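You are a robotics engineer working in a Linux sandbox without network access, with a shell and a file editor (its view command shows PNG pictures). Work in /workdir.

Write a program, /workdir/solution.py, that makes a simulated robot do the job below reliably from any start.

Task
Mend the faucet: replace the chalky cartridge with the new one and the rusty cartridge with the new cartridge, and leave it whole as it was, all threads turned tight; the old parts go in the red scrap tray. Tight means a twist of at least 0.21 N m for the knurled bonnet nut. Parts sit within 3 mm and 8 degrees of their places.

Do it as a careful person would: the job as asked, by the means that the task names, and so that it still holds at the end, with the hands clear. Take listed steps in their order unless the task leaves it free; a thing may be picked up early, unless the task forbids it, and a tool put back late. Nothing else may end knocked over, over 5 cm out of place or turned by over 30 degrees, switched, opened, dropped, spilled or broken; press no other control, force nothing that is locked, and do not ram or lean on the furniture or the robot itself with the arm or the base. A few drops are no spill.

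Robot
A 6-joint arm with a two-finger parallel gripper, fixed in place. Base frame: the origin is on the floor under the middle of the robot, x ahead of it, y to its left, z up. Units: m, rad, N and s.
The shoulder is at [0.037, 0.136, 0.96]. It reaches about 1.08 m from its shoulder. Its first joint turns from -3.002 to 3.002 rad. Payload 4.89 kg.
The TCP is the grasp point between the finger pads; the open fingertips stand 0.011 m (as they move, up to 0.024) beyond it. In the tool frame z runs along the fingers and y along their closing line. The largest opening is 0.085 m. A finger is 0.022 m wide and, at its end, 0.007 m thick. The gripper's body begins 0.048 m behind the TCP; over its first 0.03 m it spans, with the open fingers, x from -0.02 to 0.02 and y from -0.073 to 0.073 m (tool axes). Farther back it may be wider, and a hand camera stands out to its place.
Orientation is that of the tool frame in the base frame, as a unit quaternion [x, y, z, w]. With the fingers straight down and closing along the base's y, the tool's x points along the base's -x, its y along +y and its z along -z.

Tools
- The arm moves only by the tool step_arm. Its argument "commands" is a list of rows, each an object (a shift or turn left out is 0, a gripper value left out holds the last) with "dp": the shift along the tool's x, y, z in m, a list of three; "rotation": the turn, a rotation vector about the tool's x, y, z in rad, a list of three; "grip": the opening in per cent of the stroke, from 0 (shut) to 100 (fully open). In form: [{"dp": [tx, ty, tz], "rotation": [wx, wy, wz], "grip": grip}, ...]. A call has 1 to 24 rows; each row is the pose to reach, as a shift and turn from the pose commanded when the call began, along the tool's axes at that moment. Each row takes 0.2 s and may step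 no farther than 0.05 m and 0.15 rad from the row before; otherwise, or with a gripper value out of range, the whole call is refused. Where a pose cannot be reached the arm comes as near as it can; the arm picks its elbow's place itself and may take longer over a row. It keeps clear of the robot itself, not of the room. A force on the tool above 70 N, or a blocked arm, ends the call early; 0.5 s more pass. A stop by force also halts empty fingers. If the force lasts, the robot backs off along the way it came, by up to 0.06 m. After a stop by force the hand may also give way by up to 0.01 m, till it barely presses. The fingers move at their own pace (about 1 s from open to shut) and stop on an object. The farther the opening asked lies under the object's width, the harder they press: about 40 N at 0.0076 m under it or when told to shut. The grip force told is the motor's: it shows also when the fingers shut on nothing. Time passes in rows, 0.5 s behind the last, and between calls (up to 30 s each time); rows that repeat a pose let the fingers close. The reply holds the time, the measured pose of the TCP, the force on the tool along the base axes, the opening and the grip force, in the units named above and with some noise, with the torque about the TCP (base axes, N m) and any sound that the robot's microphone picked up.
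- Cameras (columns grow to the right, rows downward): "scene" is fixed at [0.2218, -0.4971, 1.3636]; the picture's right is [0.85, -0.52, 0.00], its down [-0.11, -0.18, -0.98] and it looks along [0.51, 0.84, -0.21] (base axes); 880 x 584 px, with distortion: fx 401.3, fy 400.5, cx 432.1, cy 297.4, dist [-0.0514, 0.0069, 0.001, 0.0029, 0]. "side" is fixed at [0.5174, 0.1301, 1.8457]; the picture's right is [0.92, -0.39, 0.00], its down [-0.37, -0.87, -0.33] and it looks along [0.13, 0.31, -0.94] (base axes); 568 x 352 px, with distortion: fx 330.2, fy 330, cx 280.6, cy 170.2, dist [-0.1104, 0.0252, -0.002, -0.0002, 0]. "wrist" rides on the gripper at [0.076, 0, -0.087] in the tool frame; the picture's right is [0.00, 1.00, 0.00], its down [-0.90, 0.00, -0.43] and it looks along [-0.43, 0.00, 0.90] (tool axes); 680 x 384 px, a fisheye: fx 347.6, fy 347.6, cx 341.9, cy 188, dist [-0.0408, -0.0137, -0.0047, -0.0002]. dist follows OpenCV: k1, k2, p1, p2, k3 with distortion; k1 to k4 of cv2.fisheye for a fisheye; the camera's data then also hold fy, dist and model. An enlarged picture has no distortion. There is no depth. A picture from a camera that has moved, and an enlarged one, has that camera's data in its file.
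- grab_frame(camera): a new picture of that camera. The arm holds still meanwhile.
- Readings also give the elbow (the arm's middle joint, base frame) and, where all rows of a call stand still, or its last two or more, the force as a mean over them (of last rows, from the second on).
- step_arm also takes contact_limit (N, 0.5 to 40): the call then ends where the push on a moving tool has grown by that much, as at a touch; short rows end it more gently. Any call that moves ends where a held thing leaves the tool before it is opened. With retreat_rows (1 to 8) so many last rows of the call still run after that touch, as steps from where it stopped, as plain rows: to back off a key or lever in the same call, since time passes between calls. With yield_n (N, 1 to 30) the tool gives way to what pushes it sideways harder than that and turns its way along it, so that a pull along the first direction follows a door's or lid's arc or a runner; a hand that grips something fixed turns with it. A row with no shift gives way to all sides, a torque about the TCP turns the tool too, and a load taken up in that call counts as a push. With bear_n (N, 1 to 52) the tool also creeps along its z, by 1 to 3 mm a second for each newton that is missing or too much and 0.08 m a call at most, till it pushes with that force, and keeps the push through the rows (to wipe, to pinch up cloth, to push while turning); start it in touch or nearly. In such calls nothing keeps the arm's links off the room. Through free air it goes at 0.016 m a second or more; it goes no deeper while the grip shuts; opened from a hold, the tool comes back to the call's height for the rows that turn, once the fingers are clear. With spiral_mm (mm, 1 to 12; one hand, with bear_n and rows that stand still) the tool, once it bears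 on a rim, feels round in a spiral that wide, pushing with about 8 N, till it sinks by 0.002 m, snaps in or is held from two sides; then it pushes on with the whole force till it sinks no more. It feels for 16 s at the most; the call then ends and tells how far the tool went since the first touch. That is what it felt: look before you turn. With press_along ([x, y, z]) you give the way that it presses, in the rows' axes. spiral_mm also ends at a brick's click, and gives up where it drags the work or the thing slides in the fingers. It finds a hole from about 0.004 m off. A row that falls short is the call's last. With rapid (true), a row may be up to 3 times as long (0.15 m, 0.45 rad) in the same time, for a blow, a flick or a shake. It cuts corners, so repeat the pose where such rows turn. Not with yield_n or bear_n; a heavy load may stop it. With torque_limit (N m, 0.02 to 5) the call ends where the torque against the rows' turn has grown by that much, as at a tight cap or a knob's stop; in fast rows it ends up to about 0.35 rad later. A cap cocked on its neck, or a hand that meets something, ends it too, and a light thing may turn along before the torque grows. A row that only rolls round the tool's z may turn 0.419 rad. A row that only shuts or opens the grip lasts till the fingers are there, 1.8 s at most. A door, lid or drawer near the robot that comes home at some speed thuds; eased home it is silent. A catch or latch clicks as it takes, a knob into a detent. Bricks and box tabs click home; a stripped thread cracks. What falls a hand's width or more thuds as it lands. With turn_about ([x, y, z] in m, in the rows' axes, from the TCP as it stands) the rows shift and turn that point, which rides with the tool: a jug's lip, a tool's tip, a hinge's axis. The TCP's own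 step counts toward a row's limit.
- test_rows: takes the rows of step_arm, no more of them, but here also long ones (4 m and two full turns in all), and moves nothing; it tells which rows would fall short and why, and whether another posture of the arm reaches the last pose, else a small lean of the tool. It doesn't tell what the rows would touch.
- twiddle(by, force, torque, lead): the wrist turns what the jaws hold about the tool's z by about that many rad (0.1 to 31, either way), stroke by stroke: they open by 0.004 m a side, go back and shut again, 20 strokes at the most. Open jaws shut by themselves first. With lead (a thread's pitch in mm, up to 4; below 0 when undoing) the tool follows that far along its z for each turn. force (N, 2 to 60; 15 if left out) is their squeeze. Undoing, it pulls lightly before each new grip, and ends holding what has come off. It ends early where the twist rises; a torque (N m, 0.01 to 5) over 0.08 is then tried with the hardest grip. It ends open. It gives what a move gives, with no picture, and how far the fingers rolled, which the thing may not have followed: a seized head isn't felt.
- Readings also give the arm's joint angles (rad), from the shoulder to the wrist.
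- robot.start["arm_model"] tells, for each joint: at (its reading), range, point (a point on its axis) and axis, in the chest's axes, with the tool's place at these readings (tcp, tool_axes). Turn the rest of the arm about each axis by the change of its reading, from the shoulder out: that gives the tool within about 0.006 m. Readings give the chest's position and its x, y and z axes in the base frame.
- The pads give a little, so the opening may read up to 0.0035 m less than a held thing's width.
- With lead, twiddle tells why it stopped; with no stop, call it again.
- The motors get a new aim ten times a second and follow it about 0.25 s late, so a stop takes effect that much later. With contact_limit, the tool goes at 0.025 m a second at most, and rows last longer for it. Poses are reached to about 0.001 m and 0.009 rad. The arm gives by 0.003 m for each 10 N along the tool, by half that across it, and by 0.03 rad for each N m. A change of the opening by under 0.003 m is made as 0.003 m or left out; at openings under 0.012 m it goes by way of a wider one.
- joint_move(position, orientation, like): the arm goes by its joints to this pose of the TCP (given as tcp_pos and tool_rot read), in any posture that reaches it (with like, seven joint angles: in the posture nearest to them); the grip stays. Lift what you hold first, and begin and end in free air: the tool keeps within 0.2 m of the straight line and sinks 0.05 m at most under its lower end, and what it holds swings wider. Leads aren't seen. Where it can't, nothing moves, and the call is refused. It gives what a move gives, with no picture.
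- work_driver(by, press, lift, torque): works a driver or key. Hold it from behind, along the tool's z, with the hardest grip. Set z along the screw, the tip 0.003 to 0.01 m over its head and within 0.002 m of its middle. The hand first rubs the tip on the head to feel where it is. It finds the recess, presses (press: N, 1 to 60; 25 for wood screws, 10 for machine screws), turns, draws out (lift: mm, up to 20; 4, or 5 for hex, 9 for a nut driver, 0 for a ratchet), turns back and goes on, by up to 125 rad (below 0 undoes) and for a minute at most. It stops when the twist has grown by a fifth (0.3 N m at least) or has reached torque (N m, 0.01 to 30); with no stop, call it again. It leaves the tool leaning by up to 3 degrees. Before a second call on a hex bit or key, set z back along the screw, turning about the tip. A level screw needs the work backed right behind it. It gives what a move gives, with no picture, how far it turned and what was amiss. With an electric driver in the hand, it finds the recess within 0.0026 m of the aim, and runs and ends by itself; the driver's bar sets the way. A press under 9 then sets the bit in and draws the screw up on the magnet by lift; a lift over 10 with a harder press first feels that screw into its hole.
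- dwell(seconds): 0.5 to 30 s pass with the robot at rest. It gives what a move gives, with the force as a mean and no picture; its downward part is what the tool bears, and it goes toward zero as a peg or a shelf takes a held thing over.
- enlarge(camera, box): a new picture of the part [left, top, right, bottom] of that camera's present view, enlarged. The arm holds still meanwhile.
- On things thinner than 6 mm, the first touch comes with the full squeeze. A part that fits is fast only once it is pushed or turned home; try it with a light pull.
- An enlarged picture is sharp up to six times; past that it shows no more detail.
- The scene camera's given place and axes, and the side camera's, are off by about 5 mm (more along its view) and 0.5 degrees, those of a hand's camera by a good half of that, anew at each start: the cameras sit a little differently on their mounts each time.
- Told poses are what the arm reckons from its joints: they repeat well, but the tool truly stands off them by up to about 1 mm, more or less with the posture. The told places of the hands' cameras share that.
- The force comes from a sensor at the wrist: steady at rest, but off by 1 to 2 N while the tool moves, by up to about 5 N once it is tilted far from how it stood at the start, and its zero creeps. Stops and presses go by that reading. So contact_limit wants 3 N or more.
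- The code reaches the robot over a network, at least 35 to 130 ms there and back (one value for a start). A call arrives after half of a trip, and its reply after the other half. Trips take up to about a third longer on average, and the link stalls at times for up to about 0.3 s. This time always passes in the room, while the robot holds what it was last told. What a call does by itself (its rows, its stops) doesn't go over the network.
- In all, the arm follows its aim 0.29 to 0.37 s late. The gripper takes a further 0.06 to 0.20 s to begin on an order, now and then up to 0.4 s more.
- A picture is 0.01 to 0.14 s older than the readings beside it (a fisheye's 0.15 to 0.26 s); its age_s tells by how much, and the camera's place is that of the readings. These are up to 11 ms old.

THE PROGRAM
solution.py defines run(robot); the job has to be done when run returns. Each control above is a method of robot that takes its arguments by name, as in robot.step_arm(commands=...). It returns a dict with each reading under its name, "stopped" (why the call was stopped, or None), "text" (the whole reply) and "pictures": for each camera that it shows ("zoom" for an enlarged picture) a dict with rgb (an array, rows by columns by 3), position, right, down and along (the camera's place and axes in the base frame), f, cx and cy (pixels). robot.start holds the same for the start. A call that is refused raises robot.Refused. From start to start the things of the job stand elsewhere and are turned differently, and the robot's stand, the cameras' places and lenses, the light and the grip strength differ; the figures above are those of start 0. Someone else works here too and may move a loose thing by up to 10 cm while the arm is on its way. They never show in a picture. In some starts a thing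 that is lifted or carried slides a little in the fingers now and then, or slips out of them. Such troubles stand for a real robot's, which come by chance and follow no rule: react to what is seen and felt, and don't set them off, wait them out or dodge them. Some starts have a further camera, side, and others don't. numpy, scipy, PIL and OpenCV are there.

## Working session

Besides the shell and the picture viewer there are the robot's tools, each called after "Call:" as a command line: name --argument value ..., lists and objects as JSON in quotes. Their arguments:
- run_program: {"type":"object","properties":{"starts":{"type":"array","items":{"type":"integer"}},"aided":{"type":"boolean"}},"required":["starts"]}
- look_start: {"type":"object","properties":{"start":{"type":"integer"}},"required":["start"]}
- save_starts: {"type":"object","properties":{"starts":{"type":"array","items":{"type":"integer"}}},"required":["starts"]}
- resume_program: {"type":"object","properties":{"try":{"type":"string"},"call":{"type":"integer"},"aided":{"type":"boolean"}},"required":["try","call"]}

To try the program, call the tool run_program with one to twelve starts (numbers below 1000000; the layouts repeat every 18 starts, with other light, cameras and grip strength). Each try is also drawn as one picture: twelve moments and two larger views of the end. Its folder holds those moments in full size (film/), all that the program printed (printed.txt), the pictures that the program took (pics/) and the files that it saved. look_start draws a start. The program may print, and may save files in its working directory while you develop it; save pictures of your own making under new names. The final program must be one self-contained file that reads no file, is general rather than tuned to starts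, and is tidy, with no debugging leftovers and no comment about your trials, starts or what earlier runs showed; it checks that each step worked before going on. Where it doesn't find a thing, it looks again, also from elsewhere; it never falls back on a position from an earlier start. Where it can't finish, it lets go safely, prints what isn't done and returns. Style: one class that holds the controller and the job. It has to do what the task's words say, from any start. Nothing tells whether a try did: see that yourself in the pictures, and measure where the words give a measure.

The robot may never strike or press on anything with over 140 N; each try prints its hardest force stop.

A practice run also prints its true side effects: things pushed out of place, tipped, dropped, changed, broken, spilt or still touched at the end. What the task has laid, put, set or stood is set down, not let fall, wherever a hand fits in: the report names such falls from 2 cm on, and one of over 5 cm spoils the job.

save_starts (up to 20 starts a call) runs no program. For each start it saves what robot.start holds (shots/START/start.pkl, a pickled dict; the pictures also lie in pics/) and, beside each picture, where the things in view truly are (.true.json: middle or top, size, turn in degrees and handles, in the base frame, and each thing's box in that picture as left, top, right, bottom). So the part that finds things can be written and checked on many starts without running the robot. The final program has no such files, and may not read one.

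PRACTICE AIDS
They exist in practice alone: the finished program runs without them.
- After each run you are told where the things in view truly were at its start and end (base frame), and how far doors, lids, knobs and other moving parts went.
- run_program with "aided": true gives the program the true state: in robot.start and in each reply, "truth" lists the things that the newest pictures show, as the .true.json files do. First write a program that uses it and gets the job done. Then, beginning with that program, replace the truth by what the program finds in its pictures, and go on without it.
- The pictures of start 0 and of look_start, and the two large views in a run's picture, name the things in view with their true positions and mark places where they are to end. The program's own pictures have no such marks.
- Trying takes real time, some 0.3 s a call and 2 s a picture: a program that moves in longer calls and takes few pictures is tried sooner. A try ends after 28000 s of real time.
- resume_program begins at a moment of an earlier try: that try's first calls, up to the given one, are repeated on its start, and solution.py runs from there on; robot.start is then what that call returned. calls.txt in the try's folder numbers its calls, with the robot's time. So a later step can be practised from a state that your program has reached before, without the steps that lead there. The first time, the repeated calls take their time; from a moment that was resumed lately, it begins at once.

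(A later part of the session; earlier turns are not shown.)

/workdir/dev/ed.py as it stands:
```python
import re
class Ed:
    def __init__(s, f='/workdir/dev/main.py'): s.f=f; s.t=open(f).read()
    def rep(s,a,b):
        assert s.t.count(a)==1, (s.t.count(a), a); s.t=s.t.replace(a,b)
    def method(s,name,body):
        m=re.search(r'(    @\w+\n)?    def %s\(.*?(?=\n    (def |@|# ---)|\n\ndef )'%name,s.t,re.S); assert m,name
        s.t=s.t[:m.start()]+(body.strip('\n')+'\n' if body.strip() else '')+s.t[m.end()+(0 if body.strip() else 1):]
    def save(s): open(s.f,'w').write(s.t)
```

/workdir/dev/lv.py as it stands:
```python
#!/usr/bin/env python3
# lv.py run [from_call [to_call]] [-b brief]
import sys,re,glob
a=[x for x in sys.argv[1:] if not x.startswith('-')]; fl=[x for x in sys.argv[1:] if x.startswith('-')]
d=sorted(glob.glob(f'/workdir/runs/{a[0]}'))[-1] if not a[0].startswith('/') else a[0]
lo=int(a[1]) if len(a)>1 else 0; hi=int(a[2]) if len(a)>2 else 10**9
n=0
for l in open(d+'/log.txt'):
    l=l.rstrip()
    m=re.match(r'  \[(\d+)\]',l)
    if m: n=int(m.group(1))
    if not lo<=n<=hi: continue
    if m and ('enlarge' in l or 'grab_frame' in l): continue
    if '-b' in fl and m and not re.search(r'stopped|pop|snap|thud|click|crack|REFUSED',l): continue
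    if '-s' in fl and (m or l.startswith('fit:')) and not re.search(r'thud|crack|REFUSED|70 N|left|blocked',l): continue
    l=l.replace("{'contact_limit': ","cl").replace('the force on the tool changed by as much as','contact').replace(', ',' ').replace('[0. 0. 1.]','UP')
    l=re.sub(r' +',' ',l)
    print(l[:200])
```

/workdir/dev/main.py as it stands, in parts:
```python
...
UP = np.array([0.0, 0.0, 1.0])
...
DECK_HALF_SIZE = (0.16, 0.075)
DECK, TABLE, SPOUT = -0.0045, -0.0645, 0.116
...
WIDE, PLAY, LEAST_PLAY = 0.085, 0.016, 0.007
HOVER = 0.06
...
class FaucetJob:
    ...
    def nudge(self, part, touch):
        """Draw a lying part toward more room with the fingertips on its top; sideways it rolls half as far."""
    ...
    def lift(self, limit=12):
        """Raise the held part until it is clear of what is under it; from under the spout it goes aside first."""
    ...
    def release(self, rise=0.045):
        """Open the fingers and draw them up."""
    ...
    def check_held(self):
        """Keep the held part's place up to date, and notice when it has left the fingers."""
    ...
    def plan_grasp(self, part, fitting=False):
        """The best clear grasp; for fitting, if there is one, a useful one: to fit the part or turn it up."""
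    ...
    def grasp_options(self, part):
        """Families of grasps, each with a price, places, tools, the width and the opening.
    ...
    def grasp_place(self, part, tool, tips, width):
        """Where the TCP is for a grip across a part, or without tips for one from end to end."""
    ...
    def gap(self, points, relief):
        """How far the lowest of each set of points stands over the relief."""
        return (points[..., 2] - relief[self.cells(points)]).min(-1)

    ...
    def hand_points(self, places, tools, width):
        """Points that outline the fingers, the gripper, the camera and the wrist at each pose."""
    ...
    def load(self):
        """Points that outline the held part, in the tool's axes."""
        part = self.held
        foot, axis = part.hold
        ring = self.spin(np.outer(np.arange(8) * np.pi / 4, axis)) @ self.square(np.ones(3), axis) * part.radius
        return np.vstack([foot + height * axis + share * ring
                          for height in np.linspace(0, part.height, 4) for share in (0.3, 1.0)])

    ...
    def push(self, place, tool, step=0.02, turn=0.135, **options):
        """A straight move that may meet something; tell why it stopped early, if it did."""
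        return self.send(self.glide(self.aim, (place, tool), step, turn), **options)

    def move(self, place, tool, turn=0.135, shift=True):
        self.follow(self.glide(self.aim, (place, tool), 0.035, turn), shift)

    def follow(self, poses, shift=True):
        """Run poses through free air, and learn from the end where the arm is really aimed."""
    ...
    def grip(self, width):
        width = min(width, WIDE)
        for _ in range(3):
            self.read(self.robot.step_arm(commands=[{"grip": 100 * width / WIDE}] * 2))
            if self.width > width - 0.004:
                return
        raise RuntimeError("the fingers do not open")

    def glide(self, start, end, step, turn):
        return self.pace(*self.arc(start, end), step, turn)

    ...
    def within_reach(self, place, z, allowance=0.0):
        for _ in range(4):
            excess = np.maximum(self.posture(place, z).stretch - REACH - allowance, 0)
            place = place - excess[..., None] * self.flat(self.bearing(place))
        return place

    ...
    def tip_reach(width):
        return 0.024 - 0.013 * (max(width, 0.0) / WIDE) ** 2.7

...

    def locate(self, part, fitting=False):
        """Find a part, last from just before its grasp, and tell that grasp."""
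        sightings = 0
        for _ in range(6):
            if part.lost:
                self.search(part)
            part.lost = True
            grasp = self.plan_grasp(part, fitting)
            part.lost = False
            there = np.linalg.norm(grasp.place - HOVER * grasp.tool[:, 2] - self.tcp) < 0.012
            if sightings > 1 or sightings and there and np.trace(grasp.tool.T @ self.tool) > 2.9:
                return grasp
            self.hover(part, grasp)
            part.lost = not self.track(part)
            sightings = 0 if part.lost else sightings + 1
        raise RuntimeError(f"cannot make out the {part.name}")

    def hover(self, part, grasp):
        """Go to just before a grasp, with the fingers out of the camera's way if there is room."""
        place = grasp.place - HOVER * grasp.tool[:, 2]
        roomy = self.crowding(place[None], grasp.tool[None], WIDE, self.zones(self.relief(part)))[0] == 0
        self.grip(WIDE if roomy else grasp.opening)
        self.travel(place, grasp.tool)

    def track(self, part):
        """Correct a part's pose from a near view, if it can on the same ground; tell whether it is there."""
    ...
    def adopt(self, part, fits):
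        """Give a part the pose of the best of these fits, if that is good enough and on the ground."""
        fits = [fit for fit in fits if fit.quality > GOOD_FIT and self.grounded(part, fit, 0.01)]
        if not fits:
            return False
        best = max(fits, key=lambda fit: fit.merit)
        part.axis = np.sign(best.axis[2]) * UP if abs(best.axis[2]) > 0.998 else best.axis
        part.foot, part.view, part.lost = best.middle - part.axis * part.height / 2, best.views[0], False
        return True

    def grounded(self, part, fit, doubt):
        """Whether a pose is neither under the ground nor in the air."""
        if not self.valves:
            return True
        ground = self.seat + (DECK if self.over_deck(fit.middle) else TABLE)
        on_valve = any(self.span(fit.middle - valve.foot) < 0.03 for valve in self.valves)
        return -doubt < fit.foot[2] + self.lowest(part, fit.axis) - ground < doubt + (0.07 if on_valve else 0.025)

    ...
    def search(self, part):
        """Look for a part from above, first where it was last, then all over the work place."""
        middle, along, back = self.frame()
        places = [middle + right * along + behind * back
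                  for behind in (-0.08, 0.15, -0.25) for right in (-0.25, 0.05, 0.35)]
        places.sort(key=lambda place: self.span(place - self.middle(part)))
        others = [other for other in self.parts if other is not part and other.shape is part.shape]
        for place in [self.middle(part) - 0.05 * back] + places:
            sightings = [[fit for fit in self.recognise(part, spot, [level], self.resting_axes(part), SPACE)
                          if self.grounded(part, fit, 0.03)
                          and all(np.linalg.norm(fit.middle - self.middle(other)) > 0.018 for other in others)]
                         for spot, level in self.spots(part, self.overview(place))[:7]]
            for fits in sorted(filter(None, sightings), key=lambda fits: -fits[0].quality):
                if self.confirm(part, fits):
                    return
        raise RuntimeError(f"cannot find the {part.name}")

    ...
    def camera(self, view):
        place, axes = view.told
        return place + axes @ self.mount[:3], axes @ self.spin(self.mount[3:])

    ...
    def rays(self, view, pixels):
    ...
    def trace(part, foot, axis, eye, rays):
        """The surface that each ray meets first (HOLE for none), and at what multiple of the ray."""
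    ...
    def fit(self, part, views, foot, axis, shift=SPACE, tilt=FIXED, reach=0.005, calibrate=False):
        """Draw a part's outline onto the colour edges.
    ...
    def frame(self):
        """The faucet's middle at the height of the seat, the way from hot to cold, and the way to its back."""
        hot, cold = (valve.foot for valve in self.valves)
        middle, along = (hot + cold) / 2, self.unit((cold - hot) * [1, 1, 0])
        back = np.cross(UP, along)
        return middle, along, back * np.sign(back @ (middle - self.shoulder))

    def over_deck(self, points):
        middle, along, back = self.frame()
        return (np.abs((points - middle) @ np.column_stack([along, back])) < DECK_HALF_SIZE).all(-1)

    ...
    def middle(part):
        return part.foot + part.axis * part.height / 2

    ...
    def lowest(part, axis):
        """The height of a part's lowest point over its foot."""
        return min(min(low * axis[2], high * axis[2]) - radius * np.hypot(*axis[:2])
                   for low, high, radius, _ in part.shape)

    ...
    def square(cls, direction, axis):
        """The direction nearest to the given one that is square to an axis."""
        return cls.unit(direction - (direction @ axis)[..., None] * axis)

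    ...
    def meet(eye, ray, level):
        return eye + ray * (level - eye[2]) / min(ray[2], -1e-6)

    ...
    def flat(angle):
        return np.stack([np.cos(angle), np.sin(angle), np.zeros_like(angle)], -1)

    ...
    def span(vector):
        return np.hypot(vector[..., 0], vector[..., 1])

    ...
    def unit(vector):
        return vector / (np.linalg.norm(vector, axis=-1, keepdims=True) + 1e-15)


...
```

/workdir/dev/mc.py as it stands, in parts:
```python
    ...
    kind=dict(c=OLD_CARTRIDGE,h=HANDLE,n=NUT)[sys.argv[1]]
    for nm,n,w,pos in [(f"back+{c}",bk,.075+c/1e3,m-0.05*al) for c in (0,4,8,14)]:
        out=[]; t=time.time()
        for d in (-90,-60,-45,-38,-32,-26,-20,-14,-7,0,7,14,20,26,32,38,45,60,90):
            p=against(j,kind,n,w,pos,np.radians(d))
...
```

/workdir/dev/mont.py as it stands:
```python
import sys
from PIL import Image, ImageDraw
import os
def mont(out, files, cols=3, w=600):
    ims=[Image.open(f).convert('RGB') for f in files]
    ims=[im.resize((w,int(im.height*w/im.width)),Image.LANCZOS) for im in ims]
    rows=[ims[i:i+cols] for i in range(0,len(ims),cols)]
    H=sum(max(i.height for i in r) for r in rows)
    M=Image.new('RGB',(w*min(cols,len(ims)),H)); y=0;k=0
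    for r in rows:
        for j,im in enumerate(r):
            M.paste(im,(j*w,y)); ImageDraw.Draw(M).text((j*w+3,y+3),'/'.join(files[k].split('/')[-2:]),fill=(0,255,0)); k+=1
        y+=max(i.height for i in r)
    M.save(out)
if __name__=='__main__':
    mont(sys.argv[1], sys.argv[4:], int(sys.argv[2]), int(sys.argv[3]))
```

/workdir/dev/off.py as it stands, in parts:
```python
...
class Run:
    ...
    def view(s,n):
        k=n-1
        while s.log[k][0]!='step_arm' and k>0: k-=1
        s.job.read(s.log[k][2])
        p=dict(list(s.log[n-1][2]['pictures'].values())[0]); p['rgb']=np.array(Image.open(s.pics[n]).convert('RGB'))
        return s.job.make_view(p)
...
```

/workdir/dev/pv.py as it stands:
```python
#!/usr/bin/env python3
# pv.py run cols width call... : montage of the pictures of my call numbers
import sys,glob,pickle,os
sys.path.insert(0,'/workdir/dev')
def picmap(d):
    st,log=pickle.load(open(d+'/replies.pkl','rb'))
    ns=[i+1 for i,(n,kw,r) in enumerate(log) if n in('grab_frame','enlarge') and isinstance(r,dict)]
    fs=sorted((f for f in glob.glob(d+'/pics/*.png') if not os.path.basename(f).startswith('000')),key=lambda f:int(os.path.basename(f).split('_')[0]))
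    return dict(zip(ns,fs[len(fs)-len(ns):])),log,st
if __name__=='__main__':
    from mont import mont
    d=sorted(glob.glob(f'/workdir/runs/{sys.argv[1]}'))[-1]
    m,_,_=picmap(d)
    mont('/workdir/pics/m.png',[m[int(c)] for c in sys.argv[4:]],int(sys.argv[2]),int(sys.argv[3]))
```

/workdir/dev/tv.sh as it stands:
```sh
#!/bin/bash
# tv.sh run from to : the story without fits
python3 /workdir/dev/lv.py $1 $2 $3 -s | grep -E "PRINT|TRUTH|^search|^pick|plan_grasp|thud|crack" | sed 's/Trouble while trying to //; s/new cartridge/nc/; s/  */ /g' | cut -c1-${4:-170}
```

View /workdir/pics/m.png

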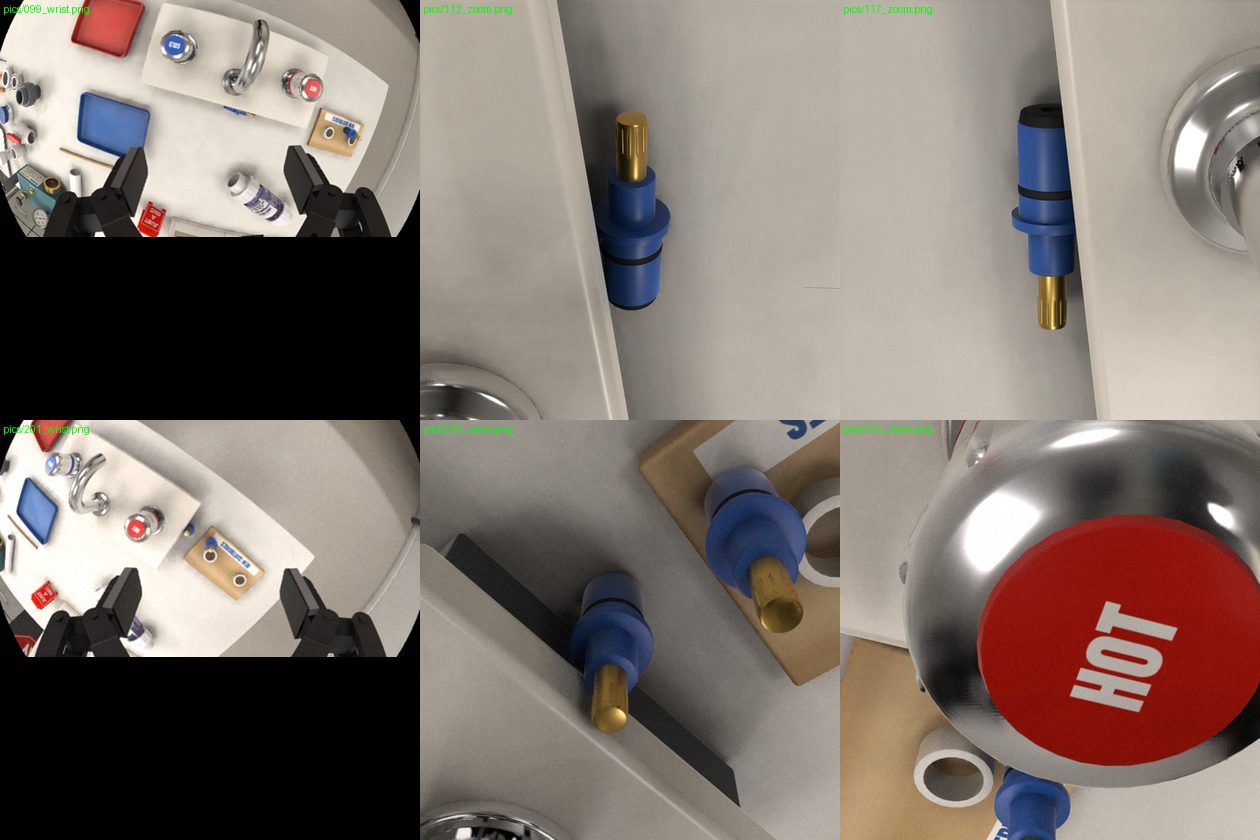

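```bash
cd /workdir/dev; python3 - <<'EOF'
from PIL import Image
import glob
fs=sorted(glob.glob('/workdir/runs/023_start204/film/*')); print(len(fs), fs[-3:])
ims=[]
for s in (0,3,6):
    f=glob.glob(f'/workdir/shots/{s}/**/*scene*.png',recursive=True)[0]
    import json
    d=json.load(open(f.replace('.png','.true.json')))
    d=d if isinstance(d,list) else d.get('things',list(d.values())[-1])
    b=[t['box'] for t in d if t['name']=='demonstration faucet'][0]
    cx,cy=(b[0]+b[2])//2,(b[1]+b[3])//2
    ims.append(Image.open(f).crop((cx-100,cy-65,cx+100,cy+65)).resize((600,390),Image.LANCZOS))
o=Image.new('RGB',(1200,390)); o.paste(ims[0],(0,0)); o.paste(ims[2],(600,0)); o.save('/workdir/pics/m.png')
EOF
```

```text
12 ['/workdir/runs/023_start204/film/09_508s.png', '/workdir/runs/023_start204/film/10_710s.png', '/workdir/runs/023_start204/film/11_748s.png']
```

View /workdir/pics/m.png

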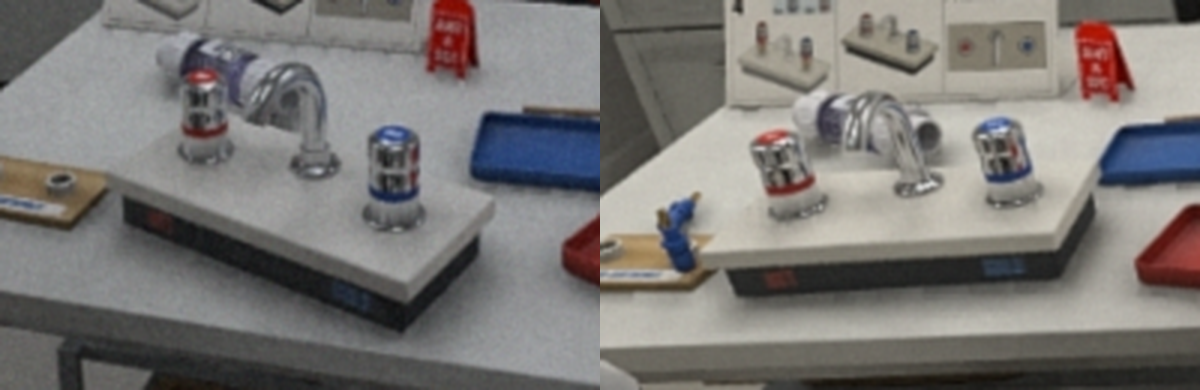

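```bash
cd /workdir/dev; python3 - <<'EOF'
from off import *
r=Run('023_start204'); j=r.job; v=r.view(178); s=v.rgb.shape[0]/420
mid=np.array([0.349,0.678,0]); y=np.radians(-43); al=np.array([np.cos(y),np.sin(y),0]); bk=np.cross([0,0,1],al)
eye=j.camera(v)[0]; print('eye',(eye-mid)@np.c_[al,bk],eye[2])
for nm,p,z in (('base corner',(37,113),.76),('base2',(314,350),.76),('base3 top',(320,386),.805),('slab corner',(8,123),.82),('slab',(355,419),.82),('slab low',(355,419),.805)):
    q=j.meet(eye,j.rays(v,np.array(p,float)*s),z); print(nm,(q-mid)@np.c_[al,bk])
EOF
cd /workdir/dev; echo 202; ./tv.sh 023_start202 86 190 150| head -24; echo 206;  ./tv.sh 023_start206 106 130; ./tv.sh 023_start206 296 362 | head; echo 207; ./tv.sh 023_start207 187 300 | head -14
```

```text
eye [-0.2388 -0.0884] 0.9478573301922167
base corner [-0.1452 -0.0648]
base2 [-0.1474  0.0698]
base3 top [-0.1615  0.045 ]
slab corner [-0.1689 -0.075 ]
slab [-0.1688  0.0484]
slab low [-0.1606  0.0645]
202
TRUTH nc [0.039 0.841 0.804] yaw -18.0 tilt 0
TRUTH nc [0.155 0.716 0.772] yaw -67.0 tilt 85
search nc [0.2004 0.784 0.7694] [-0.9205 -0.3825 0.0797]
PRINT take: no way to grasp the nc
search nc [0.1835 0.7283 0.7707] [-0.9124 -0.4012 0.0807]
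plan_grasp: nc [0.1493 0.722 0.7851] z[ 0.057 -0.1756 -0.9828] y[ 0.7203 0.6889 -0.0813] w0.064 useful False cost 3.31
plan_grasp: nc [0.1492 0.7219 0.7852] z[ 0.0491 -0.1675 -0.9846] y[ 0.7203 0.6889 -0.0813] w0.064 useful False cost 3.31
pick nc [0.1833 0.728 0.7707] [-0.9162 -0.3925 0.0813]
PRINT take: the fingers met something
plan_grasp: nc [0.1492 0.7219 0.7852] z[ 0.0491 -0.1675 -0.9846] y[ 0.7203 0.6889 -0.0813] w0.064 useful False cost 4.51
plan_grasp: nc [0.1492 0.7219 0.7851] z[ 0.0556 -0.1741 -0.9832] y[ 0.7203 0.6889 -0.0813] w0.064 useful False cost 4.51
pick nc [0.1834 0.7281 0.7707] [-0.9153 -0.3944 0.0813]
PRINT take: the fingers met something
plan_grasp: nc [0.1492 0.7219 0.7851] z[ 0.0556 -0.1741 -0.9832] y[ 0.7203 0.6889 -0.0813] w0.064 useful False cost 5.71
plan_grasp: nc [0.1492 0.7219 0.7851] z[ 0.0551 -0.1737 -0.9833] y[ 0.7203 0.6889 -0.0813] w0.064 useful False cost 5.71
pick nc [0.1834 0.728 0.7707] [-0.916 -0.3927 0.0813]
PRINT take: the fingers met something
plan_grasp: nc [0.1492 0.7219 0.7851] z[ 0.0551 -0.1737 -0.9833] y[ 0.7203 0.6889 -0.0813] w0.064 useful False cost 6.91
PRINT take: no way to grasp the nc
search nc [0.1837 0.728 0.7707] [-0.9161 -0.3925 0.0813]
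plan_grasp: nc [0.1493 0.7219 0.7851] z[ 0.0561 -0.1743 -0.9831] y[ 0.7203 0.6889 -0.0811] w0.064 useful False cost 6.91
plan_grasp: nc [0.1493 0.722 0.7852] z[ 0.055 -0.1732 -0.9833] y[ 0.7203 0.6889 -0.0811] w0.064 useful False cost 6.92
pick nc [0.1835 0.7281 0.7708] [-0.9165 -0.3916 0.0811]
PRINT take: the fingers met something
206
TRUTH nc [0.644 0.516 0.772] yaw -97.0 tilt 85
TRUTH nc [0.469 0.575 0.804] yaw 20.0 tilt 0
search nc [0.7322 0.5098 0.7695] [-0.9961 -0.038 0.0797]
PRINT take: no way to grasp the nc
search nc [0.6739 0.5055 0.7706] [-0.9304 0.3581 0.078 ]
TRUTH nc [0.085 0.906 0.012] yaw 1.0 tilt 85
TRUTH nc [0.644 0.516 0.772] yaw -97.0 tilt 85
TRUTH nc [-0.083 0.755 0.012] yaw -74.0 tilt 85
search nc [0.5487 0.5811 0.7695] [ 0.5501 -0.8312 0.0797]
TRUTH nc [-0.011 0.635 0.012] yaw 10.0 tilt 85
TRUTH nc [0.644 0.516 0.772] yaw -97.0 tilt 85
PRINT take: no way to grasp the nc
search nc [0.6735 0.5058 0.7713] [-0.9317 0.3552 0.0758]
207
search nc [0.3781 0.6627 0.7699] [ 0.1843 -0.9796 0.0797]
plan_grasp: nc [0.359 0.6076 0.8685] z[-0. -0. -1.] y[0.6233 0.782 0. ] w0.0 useful False cost 3.43
plan_grasp: nc [0.3582 0.6069 0.8697] z[-0. -0. -1.] y[0.6233 0.782 0. ] w0.0 useful False cost 3.43
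pick nc [0.3717 0.6341 0.8308] [-0.3008 -0.9471 0.1118]
PRINT take: the nc lay too tight for the fingers
plan_grasp: nc [0.3369 0.555 0.8543] z[ 0.1386 0.2165 -0.9664] y[-0.9531 0.2944 -0.0707] w0.0137 useful False cost 0.60
search nc [0.3535 0.6032 0.8308] [-0.3008 -0.9471 0.1118]
plan_grasp: nc [0.3612 0.6066 0.8693] z[-0. -0. -1.] y[-0.6233 -0.782 0. ] w0.0 useful False cost 3.17
plan_grasp: nc [0.3615 0.6063 0.8693] z[-0. -0. -1.] y[-0.6233 -0.782 0. ] w0.0 useful False cost 3.17
pick nc [0.3703 0.637 0.8313] [-0.2749 -0.9582 0.0796]
PRINT take: the nc lay too tight for the fingers
plan_grasp: nc [0.3382 0.554 0.8525] z[ 0.1048 0.3654 -0.9249] y[-0.9612 0.2758 -0. ] w0.0137 useful True cost 0.70
search nc [0.3529 0.6055 0.8313] [-0.2749 -0.9582 0.0796]
plan_grasp: nc [0.3595 0.6091 0.869 ] z[-0. -0. -1.] y[-0.8045 -0.594 0. ] w0.0 useful False cost 3.15
```

```bash
cd /workdir/dev; python3 lv.py 023_start207 208 220 | grep -v "^fit" | cut -c1-150; python3 - <<'EOF'
from pv import picmap
from mont import mont
a,_,_=picmap('/workdir/runs/023_start207'); k=[n for n in a if 196<=n<=250]; print(k)
b,_,_=picmap('/workdir/runs/023_start200'); print([n for n in b if 545<=n<=680])
mont('/workdir/pics/m.png',[a[n] for n in (k[0],k[3],k[4],k[-1])],4,330)
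EOF
./tv.sh 023_start200 545 680 130 | head -12; ./tv.sh 023_start202 439 590 130 | head -6; python3 lv.py 023_start201 378 388 | grep -v "^fit" | cut -c1-150
```

```text
plan_grasp: new cartridge [0.359 0.6076 0.8685] z[-0. -0. -1.] y[0.6233 0.782 0. ] w0.0 useful False cost 3.43
 [209] t343 2r g0 p[0.358 0.5887 0.9426] q6 -0.394 F[0.0 -0.2 0.8] Tz0.01 w0.0
 [210] t347 19r p[0.3586 0.6072 0.9281] q6 1.587 F[0.1 -0.7 0.0] Tz0.0 w0.0
plan_grasp: new cartridge [0.3582 0.6069 0.8697] z[-0. -0. -1.] y[0.6233 0.782 0. ] w0.0 useful False cost 3.43
pick new cartridge [0.3717 0.6341 0.8308] [-0.3008 -0.9471 0.1118]
 [212] t350 2r g0 p[0.3586 0.6072 0.9282] q6 1.587 F[-0.3 -0.6 0.1] Tz0.0 w0.0
 [213] t352 6r p[0.358 0.6068 0.8851] q6 1.587 F[-0.5 -0.5 0.2] Tz0.0 w0.0
 [214] t357 20r cl3} p[0.3581 0.6069 0.8667] q6 1.587 F[0.0 -0.6 2.1] Tz0.0 w0.0
 [215] t358 2r p[0.3581 0.6069 0.8666] q6 1.587 F[-0.3 -0.8 4.8] Tz0.0 w0.0
 [216] t362 13r cl12} p[0.3319 0.5781 0.8649] q6 1.592 F[0.2 -0.2 -0.2] Tz0.0 w0.0
 [217] t364 8r p[0.3322 0.5782 0.8798] q6 1.592 F[-0.3 -0.7 -0.3] Tz-0.01 w0.0
PRINT Trouble while trying to take: the new cartridge lay too tight for the fingers
 [218] t365 2r g19 p[0.3322 0.5782 0.8798] q6 1.592 F[-0.1 -1.0 -0.5] Tz-0.01 w0.016
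 [219] t367 4r p[0.3322 0.5782 0.9302] q6 1.592 F[0.5 -0.5 -0.2] Tz-0.01 w0.016
locate new cartridge [0.3535 0.6032 0.8308] [-0.3008 -0.9471 0.1118]
plan_grasp: new cartridge [0.3369 0.555 0.8543] z[ 0.1386 0.2165 -0.9664] y[-0.9531 0.2944 -0.0707] w0.0137 useful False cost 0.60
 [220] t370 2r g100 p[0.3323 0.5782 0.9302] q6 1.592 F[0.2 -0.4 -0.3] Tz0.0 w0.085
[196, 197, 198, 199, 200, 201, 205, 208, 211, 222, 225, 226, 227, 228, 229, 230, 231, 234, 237, 240]
[550, 551, 552, 553, 554, 555, 556, 557, 561, 565, 568, 571, 572, 573, 574, 575, 576, 577, 578, 582, 586, 589, 592, 593, 594, 595, 596, 597, 598, 599, 603, 607, 610, 613, 614, 615, 616, 617, 618, 619, 620, 624, 628, 631, 634, 635, 636, 637, 638, 639, 640, 641, 645, 649, 652, 655, 656, 657, 658, 659, 660, 661, 662, 666, 670, 673, 677, 678, 679, 680]
search nc [0.375 0.7646 0.7687] [-0.629 0.7733 0.0797]
plan_grasp: nc [0.3771 0.9361 0.7868] z[-0.4568 0.5531 -0.6967] y[-0.7711 -0.6367 -0. ] w0.0137 useful False cost 1.15
search nc [0.3977 0.9111 0.7703] [-0.6351 0.7691 0.0716]
plan_grasp: nc [0.3775 0.9368 0.7864] z[-0.4481 0.5602 -0.6967] y[-0.7809 -0.6247 0. ] w0.0137 useful False cost 1.14
search nc [0.3977 0.9115 0.7697] [-0.6229 0.7786 0.0768]
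plan_grasp: nc [0.3775 0.9368 0.7865] z[-0.447 0.5611 -0.6967] y[-0.7821 -0.6231 -0. ] w0.0137 useful False cost 1.14
search nc [0.3977 0.9115 0.7699] [-0.6214 0.7799 0.0746]
plan_grasp: nc [0.3775 0.9366 0.7866] z[-0.4506 0.5582 -0.6967] y[-0.7782 -0.6281 -0. ] w0.0137 useful False cost 1.14
search nc [0.3978 0.9114 0.7699] [-0.6262 0.7759 0.0762]
plan_grasp: nc [0.3773 0.9367 0.7864] z[-0.4509 0.5579 -0.6967] y[-0.7778 -0.6286 0. ] w0.0137 useful False cost 1.14
search nc [0.3976 0.9115 0.7699] [-0.6268 0.7756 0.0739]
plan_grasp: nc [0.3773 0.9368 0.7864] z[-0.4511 0.5578 -0.6967] y[-0.7775 -0.6288 -0. ] w0.0137 useful False cost 1.14
search nc [0.4184 0.6225 0.7694] [0.9919 0.0986 0.0797]
PRINT take: cannot find the nc
search nc [0.4184 0.6225 0.7694] [0.9919 0.0986 0.0797]
 [378] t656 7r cl6} p[0.2989 0.7741 0.7903] q6 0.239 F[-0.4 0.7 0.7] Tz0.05 w0.0348
 [379] t658 2r g0 p[0.2991 0.7741 0.7904] q6 0.239 F[-0.3 0.4 0.8] Tz0.04 w0.0184
 [380] t663 22r cl40} p[0.2995 0.7743 0.8545] q6 0.239 F[1.3 2.6 -0.6] Tz0.02 w0.0184
PRINT DROP 8 back ok 56
 [381] t664 3r cl12} p[0.2999 0.774 0.8631] q6 0.239 F[1.5 2.8 -0.8] Tz0.01 w0.0184
TRUTH new cartridge [0.13 0.75 1.042] yaw 168.0 tilt 128
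 [382] t668 17r p[0.1334 0.7667 1.075] q6 -0.155 F[0.0 0.7 -0.5] Tz0.02 w0.0184
TRUTH new cartridge [0.114 0.771 0.804] yaw -63.0 tilt 0
TRUTH new cartridge [0.339 0.542 1.041] yaw 146.0 tilt 131
 [384] t674 24r p[0.3468 0.5564 1.0751] q6 -0.194 F[-0.4 0.4 0.2] Tz0.04 w0.0184
plan_grasp: new cartridge [0.4198 0.7229 0.7886] z[-0.0183 0.3797 -0.9249] y[-0.9988 -0.048 -0. ] w0.0186 useful True cost 0.40
plan_placing: [0.4187 0.746 0.77 ] [ 0.0479 -0.9957 0.0797] z[ 0.0121 -0.2517 -0.9677] x[ 0.0465 -0.9666 0.252 ]
TRUTH new cartridge [0.418 0.719 0.795] yaw 175.0 tilt 132
 [386] t681 20r p[0.4192 0.7358 0.8298] q6 -0.607 F[-0.6 0.6 0.4] Tz0.03 w0.0184
TRUTH new cartridge [0.114 0.771 0.804] yaw -63.0 tilt 0
 [387] t683 18r cl4} p[0.4196 0.7361 0.8184] q6 -0.607 F[-0.6 0.1 0.1] Tz0.03 w0.0184 stopped in row 9: contact was asked; the commanded pose now lies
PRINT While backing off: no ground under the new cartridge where it was expected
 [388] t685 24r cl4} p[0.4194 0.7354 0.8182] q6 -0.607 F[-0.4 0.6 0.1] Tz0.02 w0.0184 stopped in row 3: contact was asked; the commanded pose now lies
```

View /workdir/pics/m.png

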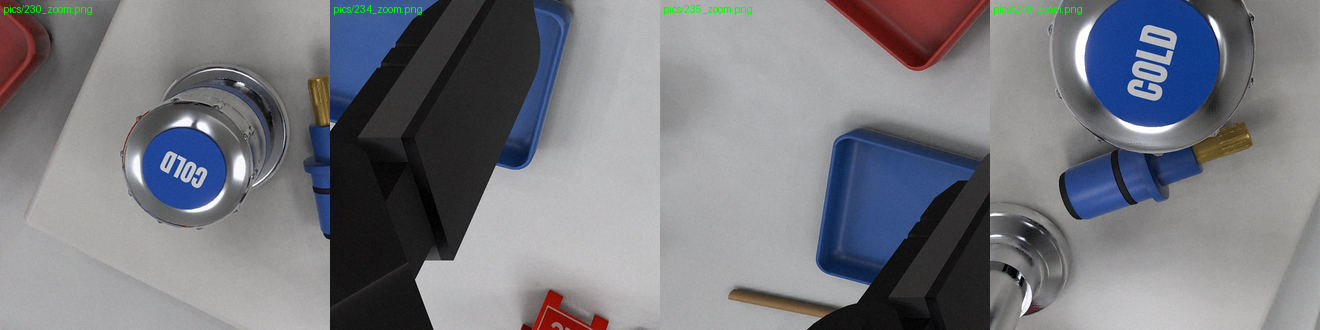

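```bash
cd /workdir/dev; cp main.py main_v4.py; cat > e9.py <<'EOF'
from ed import Ed
e=Ed()
e.method('nudge','')
e.rep("""        if not grasp.width:
            self.nudge(part, grasp)
            raise RuntimeError(f"the {part.name} lay too tight for the fingers")
""","")
e.rep("NUDGE_PRICE = 2.5\n","")
e.rep(" & (width > 0)\n","\n")
e.method('grasp_options','''    def grasp_options(self, part):
        """Families of grasps, each with a price, places, tools, the width and the opening.

        They go across a part or, if it lies, also from end to end: straight, or a slim one along the deck's walls.
        """
        lying = abs(part.axis[2]) < 0.7
        along = np.arctan2(*self.frame()[1][1::-1])
        first = np.arctan2(*part.axis[1::-1]) if lying else along
        leans, headings = np.meshgrid([1e-4, 0.13, 0.26, 0.39, 0.5, 0.65, 0.8, 1.0], np.arange(24) * np.pi / 12)
        ways = np.sin(leans.reshape(-1, 1)) * self.flat(first + headings.ravel()) - np.cos(leans.reshape(-1, 1)) * UP
        across = np.cross(ways, part.axis)
        if lying:
            families = [(0.2 * rank, across, ways, grip, 0.0) for rank, grip in enumerate(part.grips)]
            to_walls = np.clip((along - first + np.pi / 4) % (np.pi / 2) - np.pi / 4, -0.48, 0.48)
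            for skew in (0.0, to_walls) if part.height > 4 * part.radius else (0.0,):
                y = self.unit(self.flat(first + skew) + (part.axis[2] - part.lying) * UP)
                slack = min(0.006, 0.019 - 0.034 * abs(skew))
                families += [(0.4 + abs(skew) + 50 * abs(offset), y + 0 * ways, self.square(ways, y),
                              (None, part.height), offset) for offset in (0.0, slack, -slack)]
        else:
            families = [(170 * abs(offset), across, ways, part.grips[0], offset) for offset in (0.0, 0.007, -0.007)]
        for price, y, z, (tips, width), offset in families:
            y, z = self.unit(np.vstack([y, -y])), np.vstack([z, z])
            tools = np.stack([np.cross(y, z), y, z], -1)
            places = self.grasp_place(part, tools, tips, width) + offset * tools[..., 0]
            yield price, places, tools, width, width + PLAY
            yield price + 0.45, places, tools, width, width + LEAST_PLAY
''')
e.method('tools','')
e.method('grasp_place','''    def grasp_place(self, part, tool, tips, width):
        """Where the TCP is for a grip across a part, or without tips for a shallower one from end to end."""
        z = tool[..., 2]
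        if tips is None:
            return self.middle(part) + (part.bite - 0.003 - self.tip_reach(width)) * z
        along = np.abs(z @ part.axis)[..., None]
        height = tips + part.bite * along + 0.011 * np.sqrt(np.maximum(1 - along ** 2, 0))
        if part.axis[2] < -0.7:
            height = part.height - height
        return part.foot + height * part.axis + (part.bite - self.tip_reach(width)) * z
''')
e.rep("(0.004, 0.0186), (-0.004, 0.0186)]","(0.004, 0.0186), (-0.004, 0.0186), (0.048, 0.0082)]")
e.rep("DECK_HALF_SIZE = (0.16, 0.075)\nDECK, TABLE, SPOUT = -0.0045, -0.0645, 0.116","DECK_HALF_SIZE, OVERHANG = (0.16, 0.075), 0.009\nDECK, UNDERSIDE, TABLE, SPOUT = -0.0045, -0.0205, -0.0645, 0.116")
e.rep('''        points = self.hand_points(places, tools, width)
        prices =''','''        points = self.undercut(self.hand_points(places, tools, width))
        prices =''')
e.rep('''    @staticmethod
    def zones(''','''    def undercut(self, points):
        """The deck overhangs its base, so low points at its rim count as lying that much farther out."""
        middle, *axes = self.frame()
        local = (points - middle) @ np.transpose(axes)
        low = (points[..., 2:] < self.seat + UNDERSIDE - 0.005) & (np.abs(np.abs(local) - DECK_HALF_SIZE) < 0.015)
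        return points + OVERHANG * low * np.sign(local) @ axes

    @staticmethod
    def zones(''')
e.rep("""        boxes = [(-0.011, 0.011, inner, inner + 0.008, -0.017, tip),
""","""        boxes = [(-0.011, 0.011, inner, inner + 0.008, -0.01, tip),
""")
e.method('lift','''    def lift(self, limit=12):
        """Raise the held part until it is clear of what is under it; from under a roof it goes aside first."""
        part, (place, tool) = self.held, self.aim
        load, relief = self.load() @ tool.T, self.relief(part)
        roof = self.seat + (SPOUT if self.middle(part)[2] > self.seat + DECK else DECK)
        zones = self.zones(np.where(relief > roof - 0.001, relief, 0.0))
        starts = place + (np.arange(0, 0.05, 0.003)[:, None, None] * self.flat(np.arange(16) * np.pi / 8)).reshape(-1, 3)
        points = np.hstack([starts[:, None] + load, self.hand_points(starts, tool[None], self.width)])
        start, stopped = place, None
        if self.gap(points[0], zones[3]) < 0:
            start = starts[np.argmax(self.gap(points, zones[1]) > 0)]
            stopped = self.push(start + 0.006 * UP, tool, step=0.003, contact_limit=6)
        rise = 0.008 - min(self.gap(start + load, relief), 0.0)
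        stopped = stopped or self.push(start + rise * UP, tool, step=0.003, contact_limit=limit)
        self.check_held()
        if stopped:
            self.push(np.append(self.aim[0][:2], place[2]), tool, step=0.003, contact_limit=6)
            self.held = None
            raise RuntimeError(f"the {part.name} is stuck")
''')
e.method('release','''    def release(self, rise=0.045):
        """Open the fingers and draw them up from what they have put down, or else back the way they came."""
        held, self.held = self.held, None
        if held or self.squeezing:
            self.grip(self.width + (PLAY if held else LEAST_PLAY))
        place, tool = self.aim
        if place[2] < self.lens.tcp[2]:
            back = place - (0.0 if held else 0.03) * tool[:, 2]
            above = self.within_reach(np.append(back[:2], place[2] + rise), tool[:, 2])
            self.follow(self.glide(self.aim, (back, tool), 0.035, 0.135) + self.glide((back, tool), (above, tool), 0.035, 0.135))
''')
e.save()
EOF
python3 e9.py; grep -n "self.release(" main.py; sed -i 's/bk,.075+c\/1e3,m-0.05\*al) for c in (0,4,8,14)/bk,.065+c\/1e3,m-0.05*al) for c in (0,5,10)/; s/(-90,-60,-45,-38,-32,-26,-20,-14,-7,0,7,14,20,26,32,38,45,60,90)/(-90,-70,-55,-45,-38,-32,-26,-20,-14,-7,0,7,14,20,26,32,38,45,60,90)/' mc.py; python3 mc.py c
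```

```text
301:            self.release()
311:        self.release()
366:        self.release()
488:        self.release()
512:        self.release()
562:        self.release(rise)
back+0 -90:19/16/0.3 -70:19/16/0.6 -55:19/7/1.4 -45:XX -38:64/16/3.4 -32:64/16/2.7 -26:64/16/2.3 -20:64/16/2.3 -14:64/16/2.8 -7:64/16/2.7 0:64/16/2.5 7:64/16/2.6 14:64/16/2.2 20:64/16/2.3 26:64/16/2.1 32:8/7/1.9 38:8/16/1.4 45:8/16/1.3 60:14/16/0.6 90:14/16/0.1 37s
back+5 -90:19/16/0.2 -70:19/16/0.5 -55:19/16/0.9 -45:19/7/2.7 -38:64/16/2.8 -32:64/16/2.3 -26:64/16/2.1 -20:64/16/2.1 -14:64/16/2.2 -7:64/16/2.1 0:64/16/2.0 7:64/16/2.0 14:64/16/1.8 20:64/16/1.7 26:64/16/1.7 32:8/16/1.4 38:8/16/1.3 45:14/16/0.8 60:14/16/0.6 90:14/16/0.0 33s
back+10 -90:19/16/0.2 -70:19/16/0.4 -55:19/16/0.8 -45:19/7/2.1 -38:64/16/1.9 -32:64/16/1.7 -26:64/16/1.7 -20:64/16/1.7 -14:64/16/1.8 -7:64/16/1.7 0:64/16/1.5 7:64/16/1.5 14:64/16/1.5 20:64/16/1.4 26:64/16/1.4 32:8/16/1.3 38:14/16/0.8 45:14/16/0.7 60:14/16/0.4 90:14/16/0.0 32s
```

```bash
cd /workdir/dev; cat > e10.py <<'EOF'
from ed import Ed
e=Ed()
e.method('release','''    def release(self, rise=0.045):
        """Open the fingers and draw them up from what they have put down, or else back the way they came."""
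        held, self.held = self.held, None
        if held or self.squeezing:
            self.grip(self.width + (PLAY if held else LEAST_PLAY))
        place, tool = self.aim
        if place[2] < self.lens.tcp[2]:
            self.move(self.within_reach(place + rise * (UP if held else -tool[:, 2]), tool[:, 2]), tool)
''')
e.method('undercut','''    def undercut(self, points):
        """The deck overhangs its base, so low points at its rim count as lying that much farther out."""
        middle, *axes = self.frame()
        local = (points - middle) @ np.transpose(axes)
        beyond = np.abs(local) - DECK_HALF_SIZE
        low = (points[..., 2] < self.seat + UNDERSIDE - 0.005) & (beyond.max(-1) < 0.015)
        return points + OVERHANG * low[..., None] * (beyond > -0.015) * np.sign(local) @ axes
''')
e.rep("""        starts = place + (np.arange(0, 0.05, 0.003)[:, None, None] * self.flat(np.arange(16) * np.pi / 8)).reshape(-1, 3)
""","""        starts = place + np.vstack([far * self.flat(np.arange(16) * np.pi / 8) for far in np.arange(0, 0.05, 0.003)])
""")
e.rep("self.grounded(part, fit, 0.01)]","self.possible(part, fit, 0.01)]")
e.rep("if that is good enough and on the ground","if that is good enough and possible")
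e.method('grounded','''    def possible(self, part, fit, doubt):
        """Whether a pose is neither under the ground, nor in the air, nor that of the part's twin."""
        if not self.valves:
            return True
        twins = [other for other in self.parts if other.shape is part.shape and not (other is part or other.lost)]
        ground = self.seat + (DECK if self.over_deck(fit.middle) else TABLE)
        on_valve = any(self.span(fit.middle - valve.foot) < 0.03 for valve in self.valves)
        return (-doubt < fit.foot[2] + self.lowest(part, fit.axis) - ground < doubt + (0.07 if on_valve else 0.025)
                and all(self.span(fit.middle - self.middle(twin)) > 0.016 for twin in twins))
''')
e.rep("""        others = [other for other in self.parts if other is not part and other.shape is part.shape]
""","")
e.rep("""                          if self.grounded(part, fit, 0.03)
                          and all(np.linalg.norm(fit.middle - self.middle(other)) > 0.018 for other in others)]
""","""                          if self.possible(part, fit, 0.03)]
""")
e.method('locate','''    def locate(self, part, fitting=False):
        """Find a part, last from just before its grasp unless it is hidden from there, and tell that grasp."""
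        sightings, hidden = 0, False
        for attempt in range(6):
            if part.lost:
                expected = self.middle(part)
                self.search(part)
                hidden = attempt > 0 and np.linalg.norm(self.middle(part) - expected) < 0.004
            part.lost = True
            grasp = self.plan_grasp(part, fitting)
            part.lost = False
            there = np.linalg.norm(grasp.place - HOVER * grasp.tool[:, 2] - self.tcp) < 0.012
            if hidden or sightings > 1 or sightings and there and np.trace(grasp.tool.T @ self.tool) > 2.9:
                return grasp
            self.hover(part, grasp)
            part.lost = not self.track(part)
            sightings = 0 if part.lost else sightings + 1
        raise RuntimeError(f"cannot make out the {part.name}")
''')
e.save()
EOF
python3 e10.py; python3 lv.py 023_start203 0 60 | cut -c1-130 | grep -v "q0.[0-3]" | head -60
```

```text
TRUTH new cartridge [0.483 0.681 0.772] yaw 24.0 tilt 85
 [1] t1 3r p[0.1815 0.5201 1.1366] q6 1.087 F[0.0 0.0 0.0] Tz0.01 w0.0852
 [2] t5 13r p[0.1482 0.6329 1.2167] q6 -0.106 F[0.6 -0.8 -0.7] Tz-0.04 w0.0852
 [5] t8 12r p[0.4334 0.4842 1.2167] q6 -0.133 F[-0.5 -0.3 -0.2] Tz0.0 w0.0852
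fit: [7] hot handle q0.92 m216 [0.5783 0.3892 0.8213] UP err[ 6.3 2.2 -3.2]
fit: [7] hot handle q0.92 m216 [0.5783 0.3892 0.8213] UP err[ 6.3 2.2 -3.2]
fit: [7] hot handle q0.92 m216 [0.5783 0.3892 0.8213] UP err[ 6.3 2.2 -3.2]
fit: [7] hot handle q0.92 m216 [0.5783 0.3892 0.8213] UP err[ 6.3 2.2 -3.2]
 [8] t11 9r p[0.5775 0.389 1.0921] q6 -0.185 F[-1.0 -0.3 0.1] Tz0.01 w0.0852
fit: [10] hot handle q0.95 m193 [0.5765 0.3884 0.823 ] UP err[ 4.5 1.4 -1.5]
fit: [10] hot handle q0.95 m193 [0.5765 0.3884 0.823 ] UP err[ 4.5 1.4 -1.5]
fit: [10] hot handle q0.95 m193 [0.5765 0.3884 0.823 ] UP err[ 4.5 1.4 -1.5]
fit: [11] cold handle q0.42 m48 [0.7617 0.2952 0.8203] UP err[ 7.7 0.2 -4.2]
 [16] t18 24r p[-0.1412 0.6372 1.2124] q6 -0.101 F[0.4 -0.5 -0.2] Tz-0.03 w0.0852
 [17] t19 3r p[-0.1738 0.627 1.2168] q6 -0.103 F[0.0 0.2 -0.1] Tz-0.02 w0.0852
 [19] t25 24r p[0.5412 0.3695 1.2162] q6 -0.162 F[-0.7 -0.6 -0.5] Tz-0.02 w0.0852
 [20] t27 7r p[0.612 0.2169 1.2161] q6 -0.169 F[-0.6 -0.5 -0.1] Tz-0.02 w0.0852
fit: [22] hot handle q0.96 m228 [0.5767 0.3878 0.8223] UP err[ 4.7 0.8 -2.2]
fit: [22] hot handle q0.96 m228 [0.5767 0.3878 0.8223] UP err[ 4.7 0.8 -2.2]
fit: [22] hot handle q0.96 m228 [0.5767 0.3878 0.8223] UP err[ 4.7 0.8 -2.2]
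fit: [22] hot handle q0.96 m228 [0.5767 0.3878 0.8223] UP err[ 4.7 0.8 -2.2]
 [23] t30 9r p[0.5767 0.3875 1.0929] q6 -0.182 F[-0.2 -0.9 0.1] Tz-0.02 w0.0852
fit: [25] hot handle q0.94 m187 [0.5766 0.3883 0.8231] UP err[ 4.6 1.3 -1.4]
fit: [25] hot handle q0.94 m187 [0.5766 0.3883 0.8231] UP err[ 4.6 1.3 -1.4]
fit: [25] hot handle q0.94 m187 [0.5766 0.3883 0.8231] UP err[ 4.6 1.3 -1.4]
 [31] t37 24r p[-0.1601 0.6421 1.1814] q6 -0.136 F[0.5 0.0 -0.1] Tz-0.03 w0.0852
 [32] t39 12r p[-0.4201 0.4825 1.2127] q6 -0.119 F[-0.1 0.7 -0.2] Tz-0.03 w0.0852
PRINT Trouble while trying to find: a pose is out of reach
 [33] t41 5r p[-0.4197 0.4827 1.1359] q6 -0.119 F[0.3 0.1 0.8] Tz-0.01 w0.0852
 [34] t46 20r p[0.1477 0.6342 1.2178] q6 -0.106 F[-0.5 0.0 0.2] Tz0.0 w0.0852
 [37] t50 12r p[0.4329 0.4851 1.2171] q6 -0.129 F[-0.4 0.0 0.4] Tz0.0 w0.0852
fit: [39] hot handle q0.92 m215 [0.578 0.3892 0.8217] UP err[ 6. 2.2 -2.8]
fit: [39] hot handle q0.92 m215 [0.578 0.3892 0.8217] UP err[ 6. 2.2 -2.8]
fit: [39] hot handle q0.92 m215 [0.578 0.3892 0.8217] UP err[ 6. 2.2 -2.8]
fit: [39] hot handle q0.92 m215 [0.578 0.3892 0.8217] UP err[ 6. 2.2 -2.8]
 [40] t52 9r p[0.5782 0.3905 1.0938] q6 -0.182 F[-0.6 -0.5 0.6] Tz-0.01 w0.0852
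fit: [42] hot handle q0.95 m194 [0.5765 0.3883 0.823 ] UP err[ 4.5 1.3 -1.5]
fit: [42] hot handle q0.95 m194 [0.5765 0.3883 0.823 ] UP err[ 4.5 1.3 -1.5]
fit: [42] hot handle q0.95 m194 [0.5765 0.3883 0.823 ] UP err[ 4.5 1.3 -1.5]
fit: [43] cold handle q0.48 m57 [0.7612 0.2953 0.8212] UP err[ 7.2 0.3 -3.3]
 [48] t59 24r p[-0.1422 0.6367 1.2121] q6 -0.105 F[-0.4 0.1 0.0] Tz-0.01 w0.0852
 [49] t60 3r p[-0.1744 0.6265 1.2168] q6 -0.103 F[0.4 0.0 0.6] Tz-0.02 w0.0852
 [51] t66 24r p[0.5417 0.3708 1.2176] q6 -0.162 F[-0.7 -0.2 0.2] Tz0.0 w0.0852
 [52] t68 7r p[0.6126 0.218 1.2168] q6 -0.171 F[-0.6 0.2 0.1] Tz0.0 w0.0852
fit: [54] hot handle q0.96 m228 [0.5766 0.3878 0.8224] UP err[ 4.6 0.8 -2.1]
fit: [54] hot handle q0.96 m228 [0.5766 0.3878 0.8224] UP err[ 4.6 0.8 -2.1]
fit: [54] hot handle q0.96 m228 [0.5766 0.3878 0.8224] UP err[ 4.6 0.8 -2.1]
fit: [54] hot handle q0.96 m228 [0.5766 0.3878 0.8224] UP err[ 4.6 0.8 -2.1]
 [55] t72 9r p[0.576 0.388 1.0935] q6 -0.185 F[-0.5 -0.9 0.3] Tz-0.01 w0.0852
fit: [57] hot handle q0.96 m195 [0.5764 0.3884 0.8229] UP err[ 4.4 1.4 -1.6]
fit: [57] hot handle q0.96 m195 [0.5764 0.3884 0.8229] UP err[ 4.4 1.4 -1.6]
fit: [57] hot handle q0.96 m195 [0.5764 0.3884 0.8229] UP err[ 4.4 1.4 -1.6]
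fit: [58] cold handle q0.42 m49 [0.7611 0.2954 0.821 ] UP err[ 7.1 0.4 -3.5]
```

```bash
cd /workdir/dev; python3 - <<'EOF'
from pv import picmap
from mont import mont
a,_,_=picmap('/workdir/runs/023_start203')
mont('/workdir/pics/m.png',[a[n] for n in (9,11,26)],3,400)
EOF
for d in /workdir/runs/0{19,2[0-3]}_start*; do grep -m1 "cold handle q" $d/log.txt | awk '{printf "%s ", $5}'; done
```

```text
q0.92 q0.92 q0.91 q0.88 q0.93 q0.89 q0.86 q0.90 q0.06 q0.92 q0.89 q0.89 q0.91 q0.94 q0.89 q0.06 q0.90 q0.92 q0.88 q0.94 q0.90 q0.89 q0.31 q0.91 q0.92 q0.92 q0.93 q0.92 q0.89 q0.94 q0.88 q0.92 q0.91 q0.92 q0.93 q0.90 q0.89 q0.94 q0.42 q0.89 q0.92 q0.91 q0.91 q0.91 q0.91 
```

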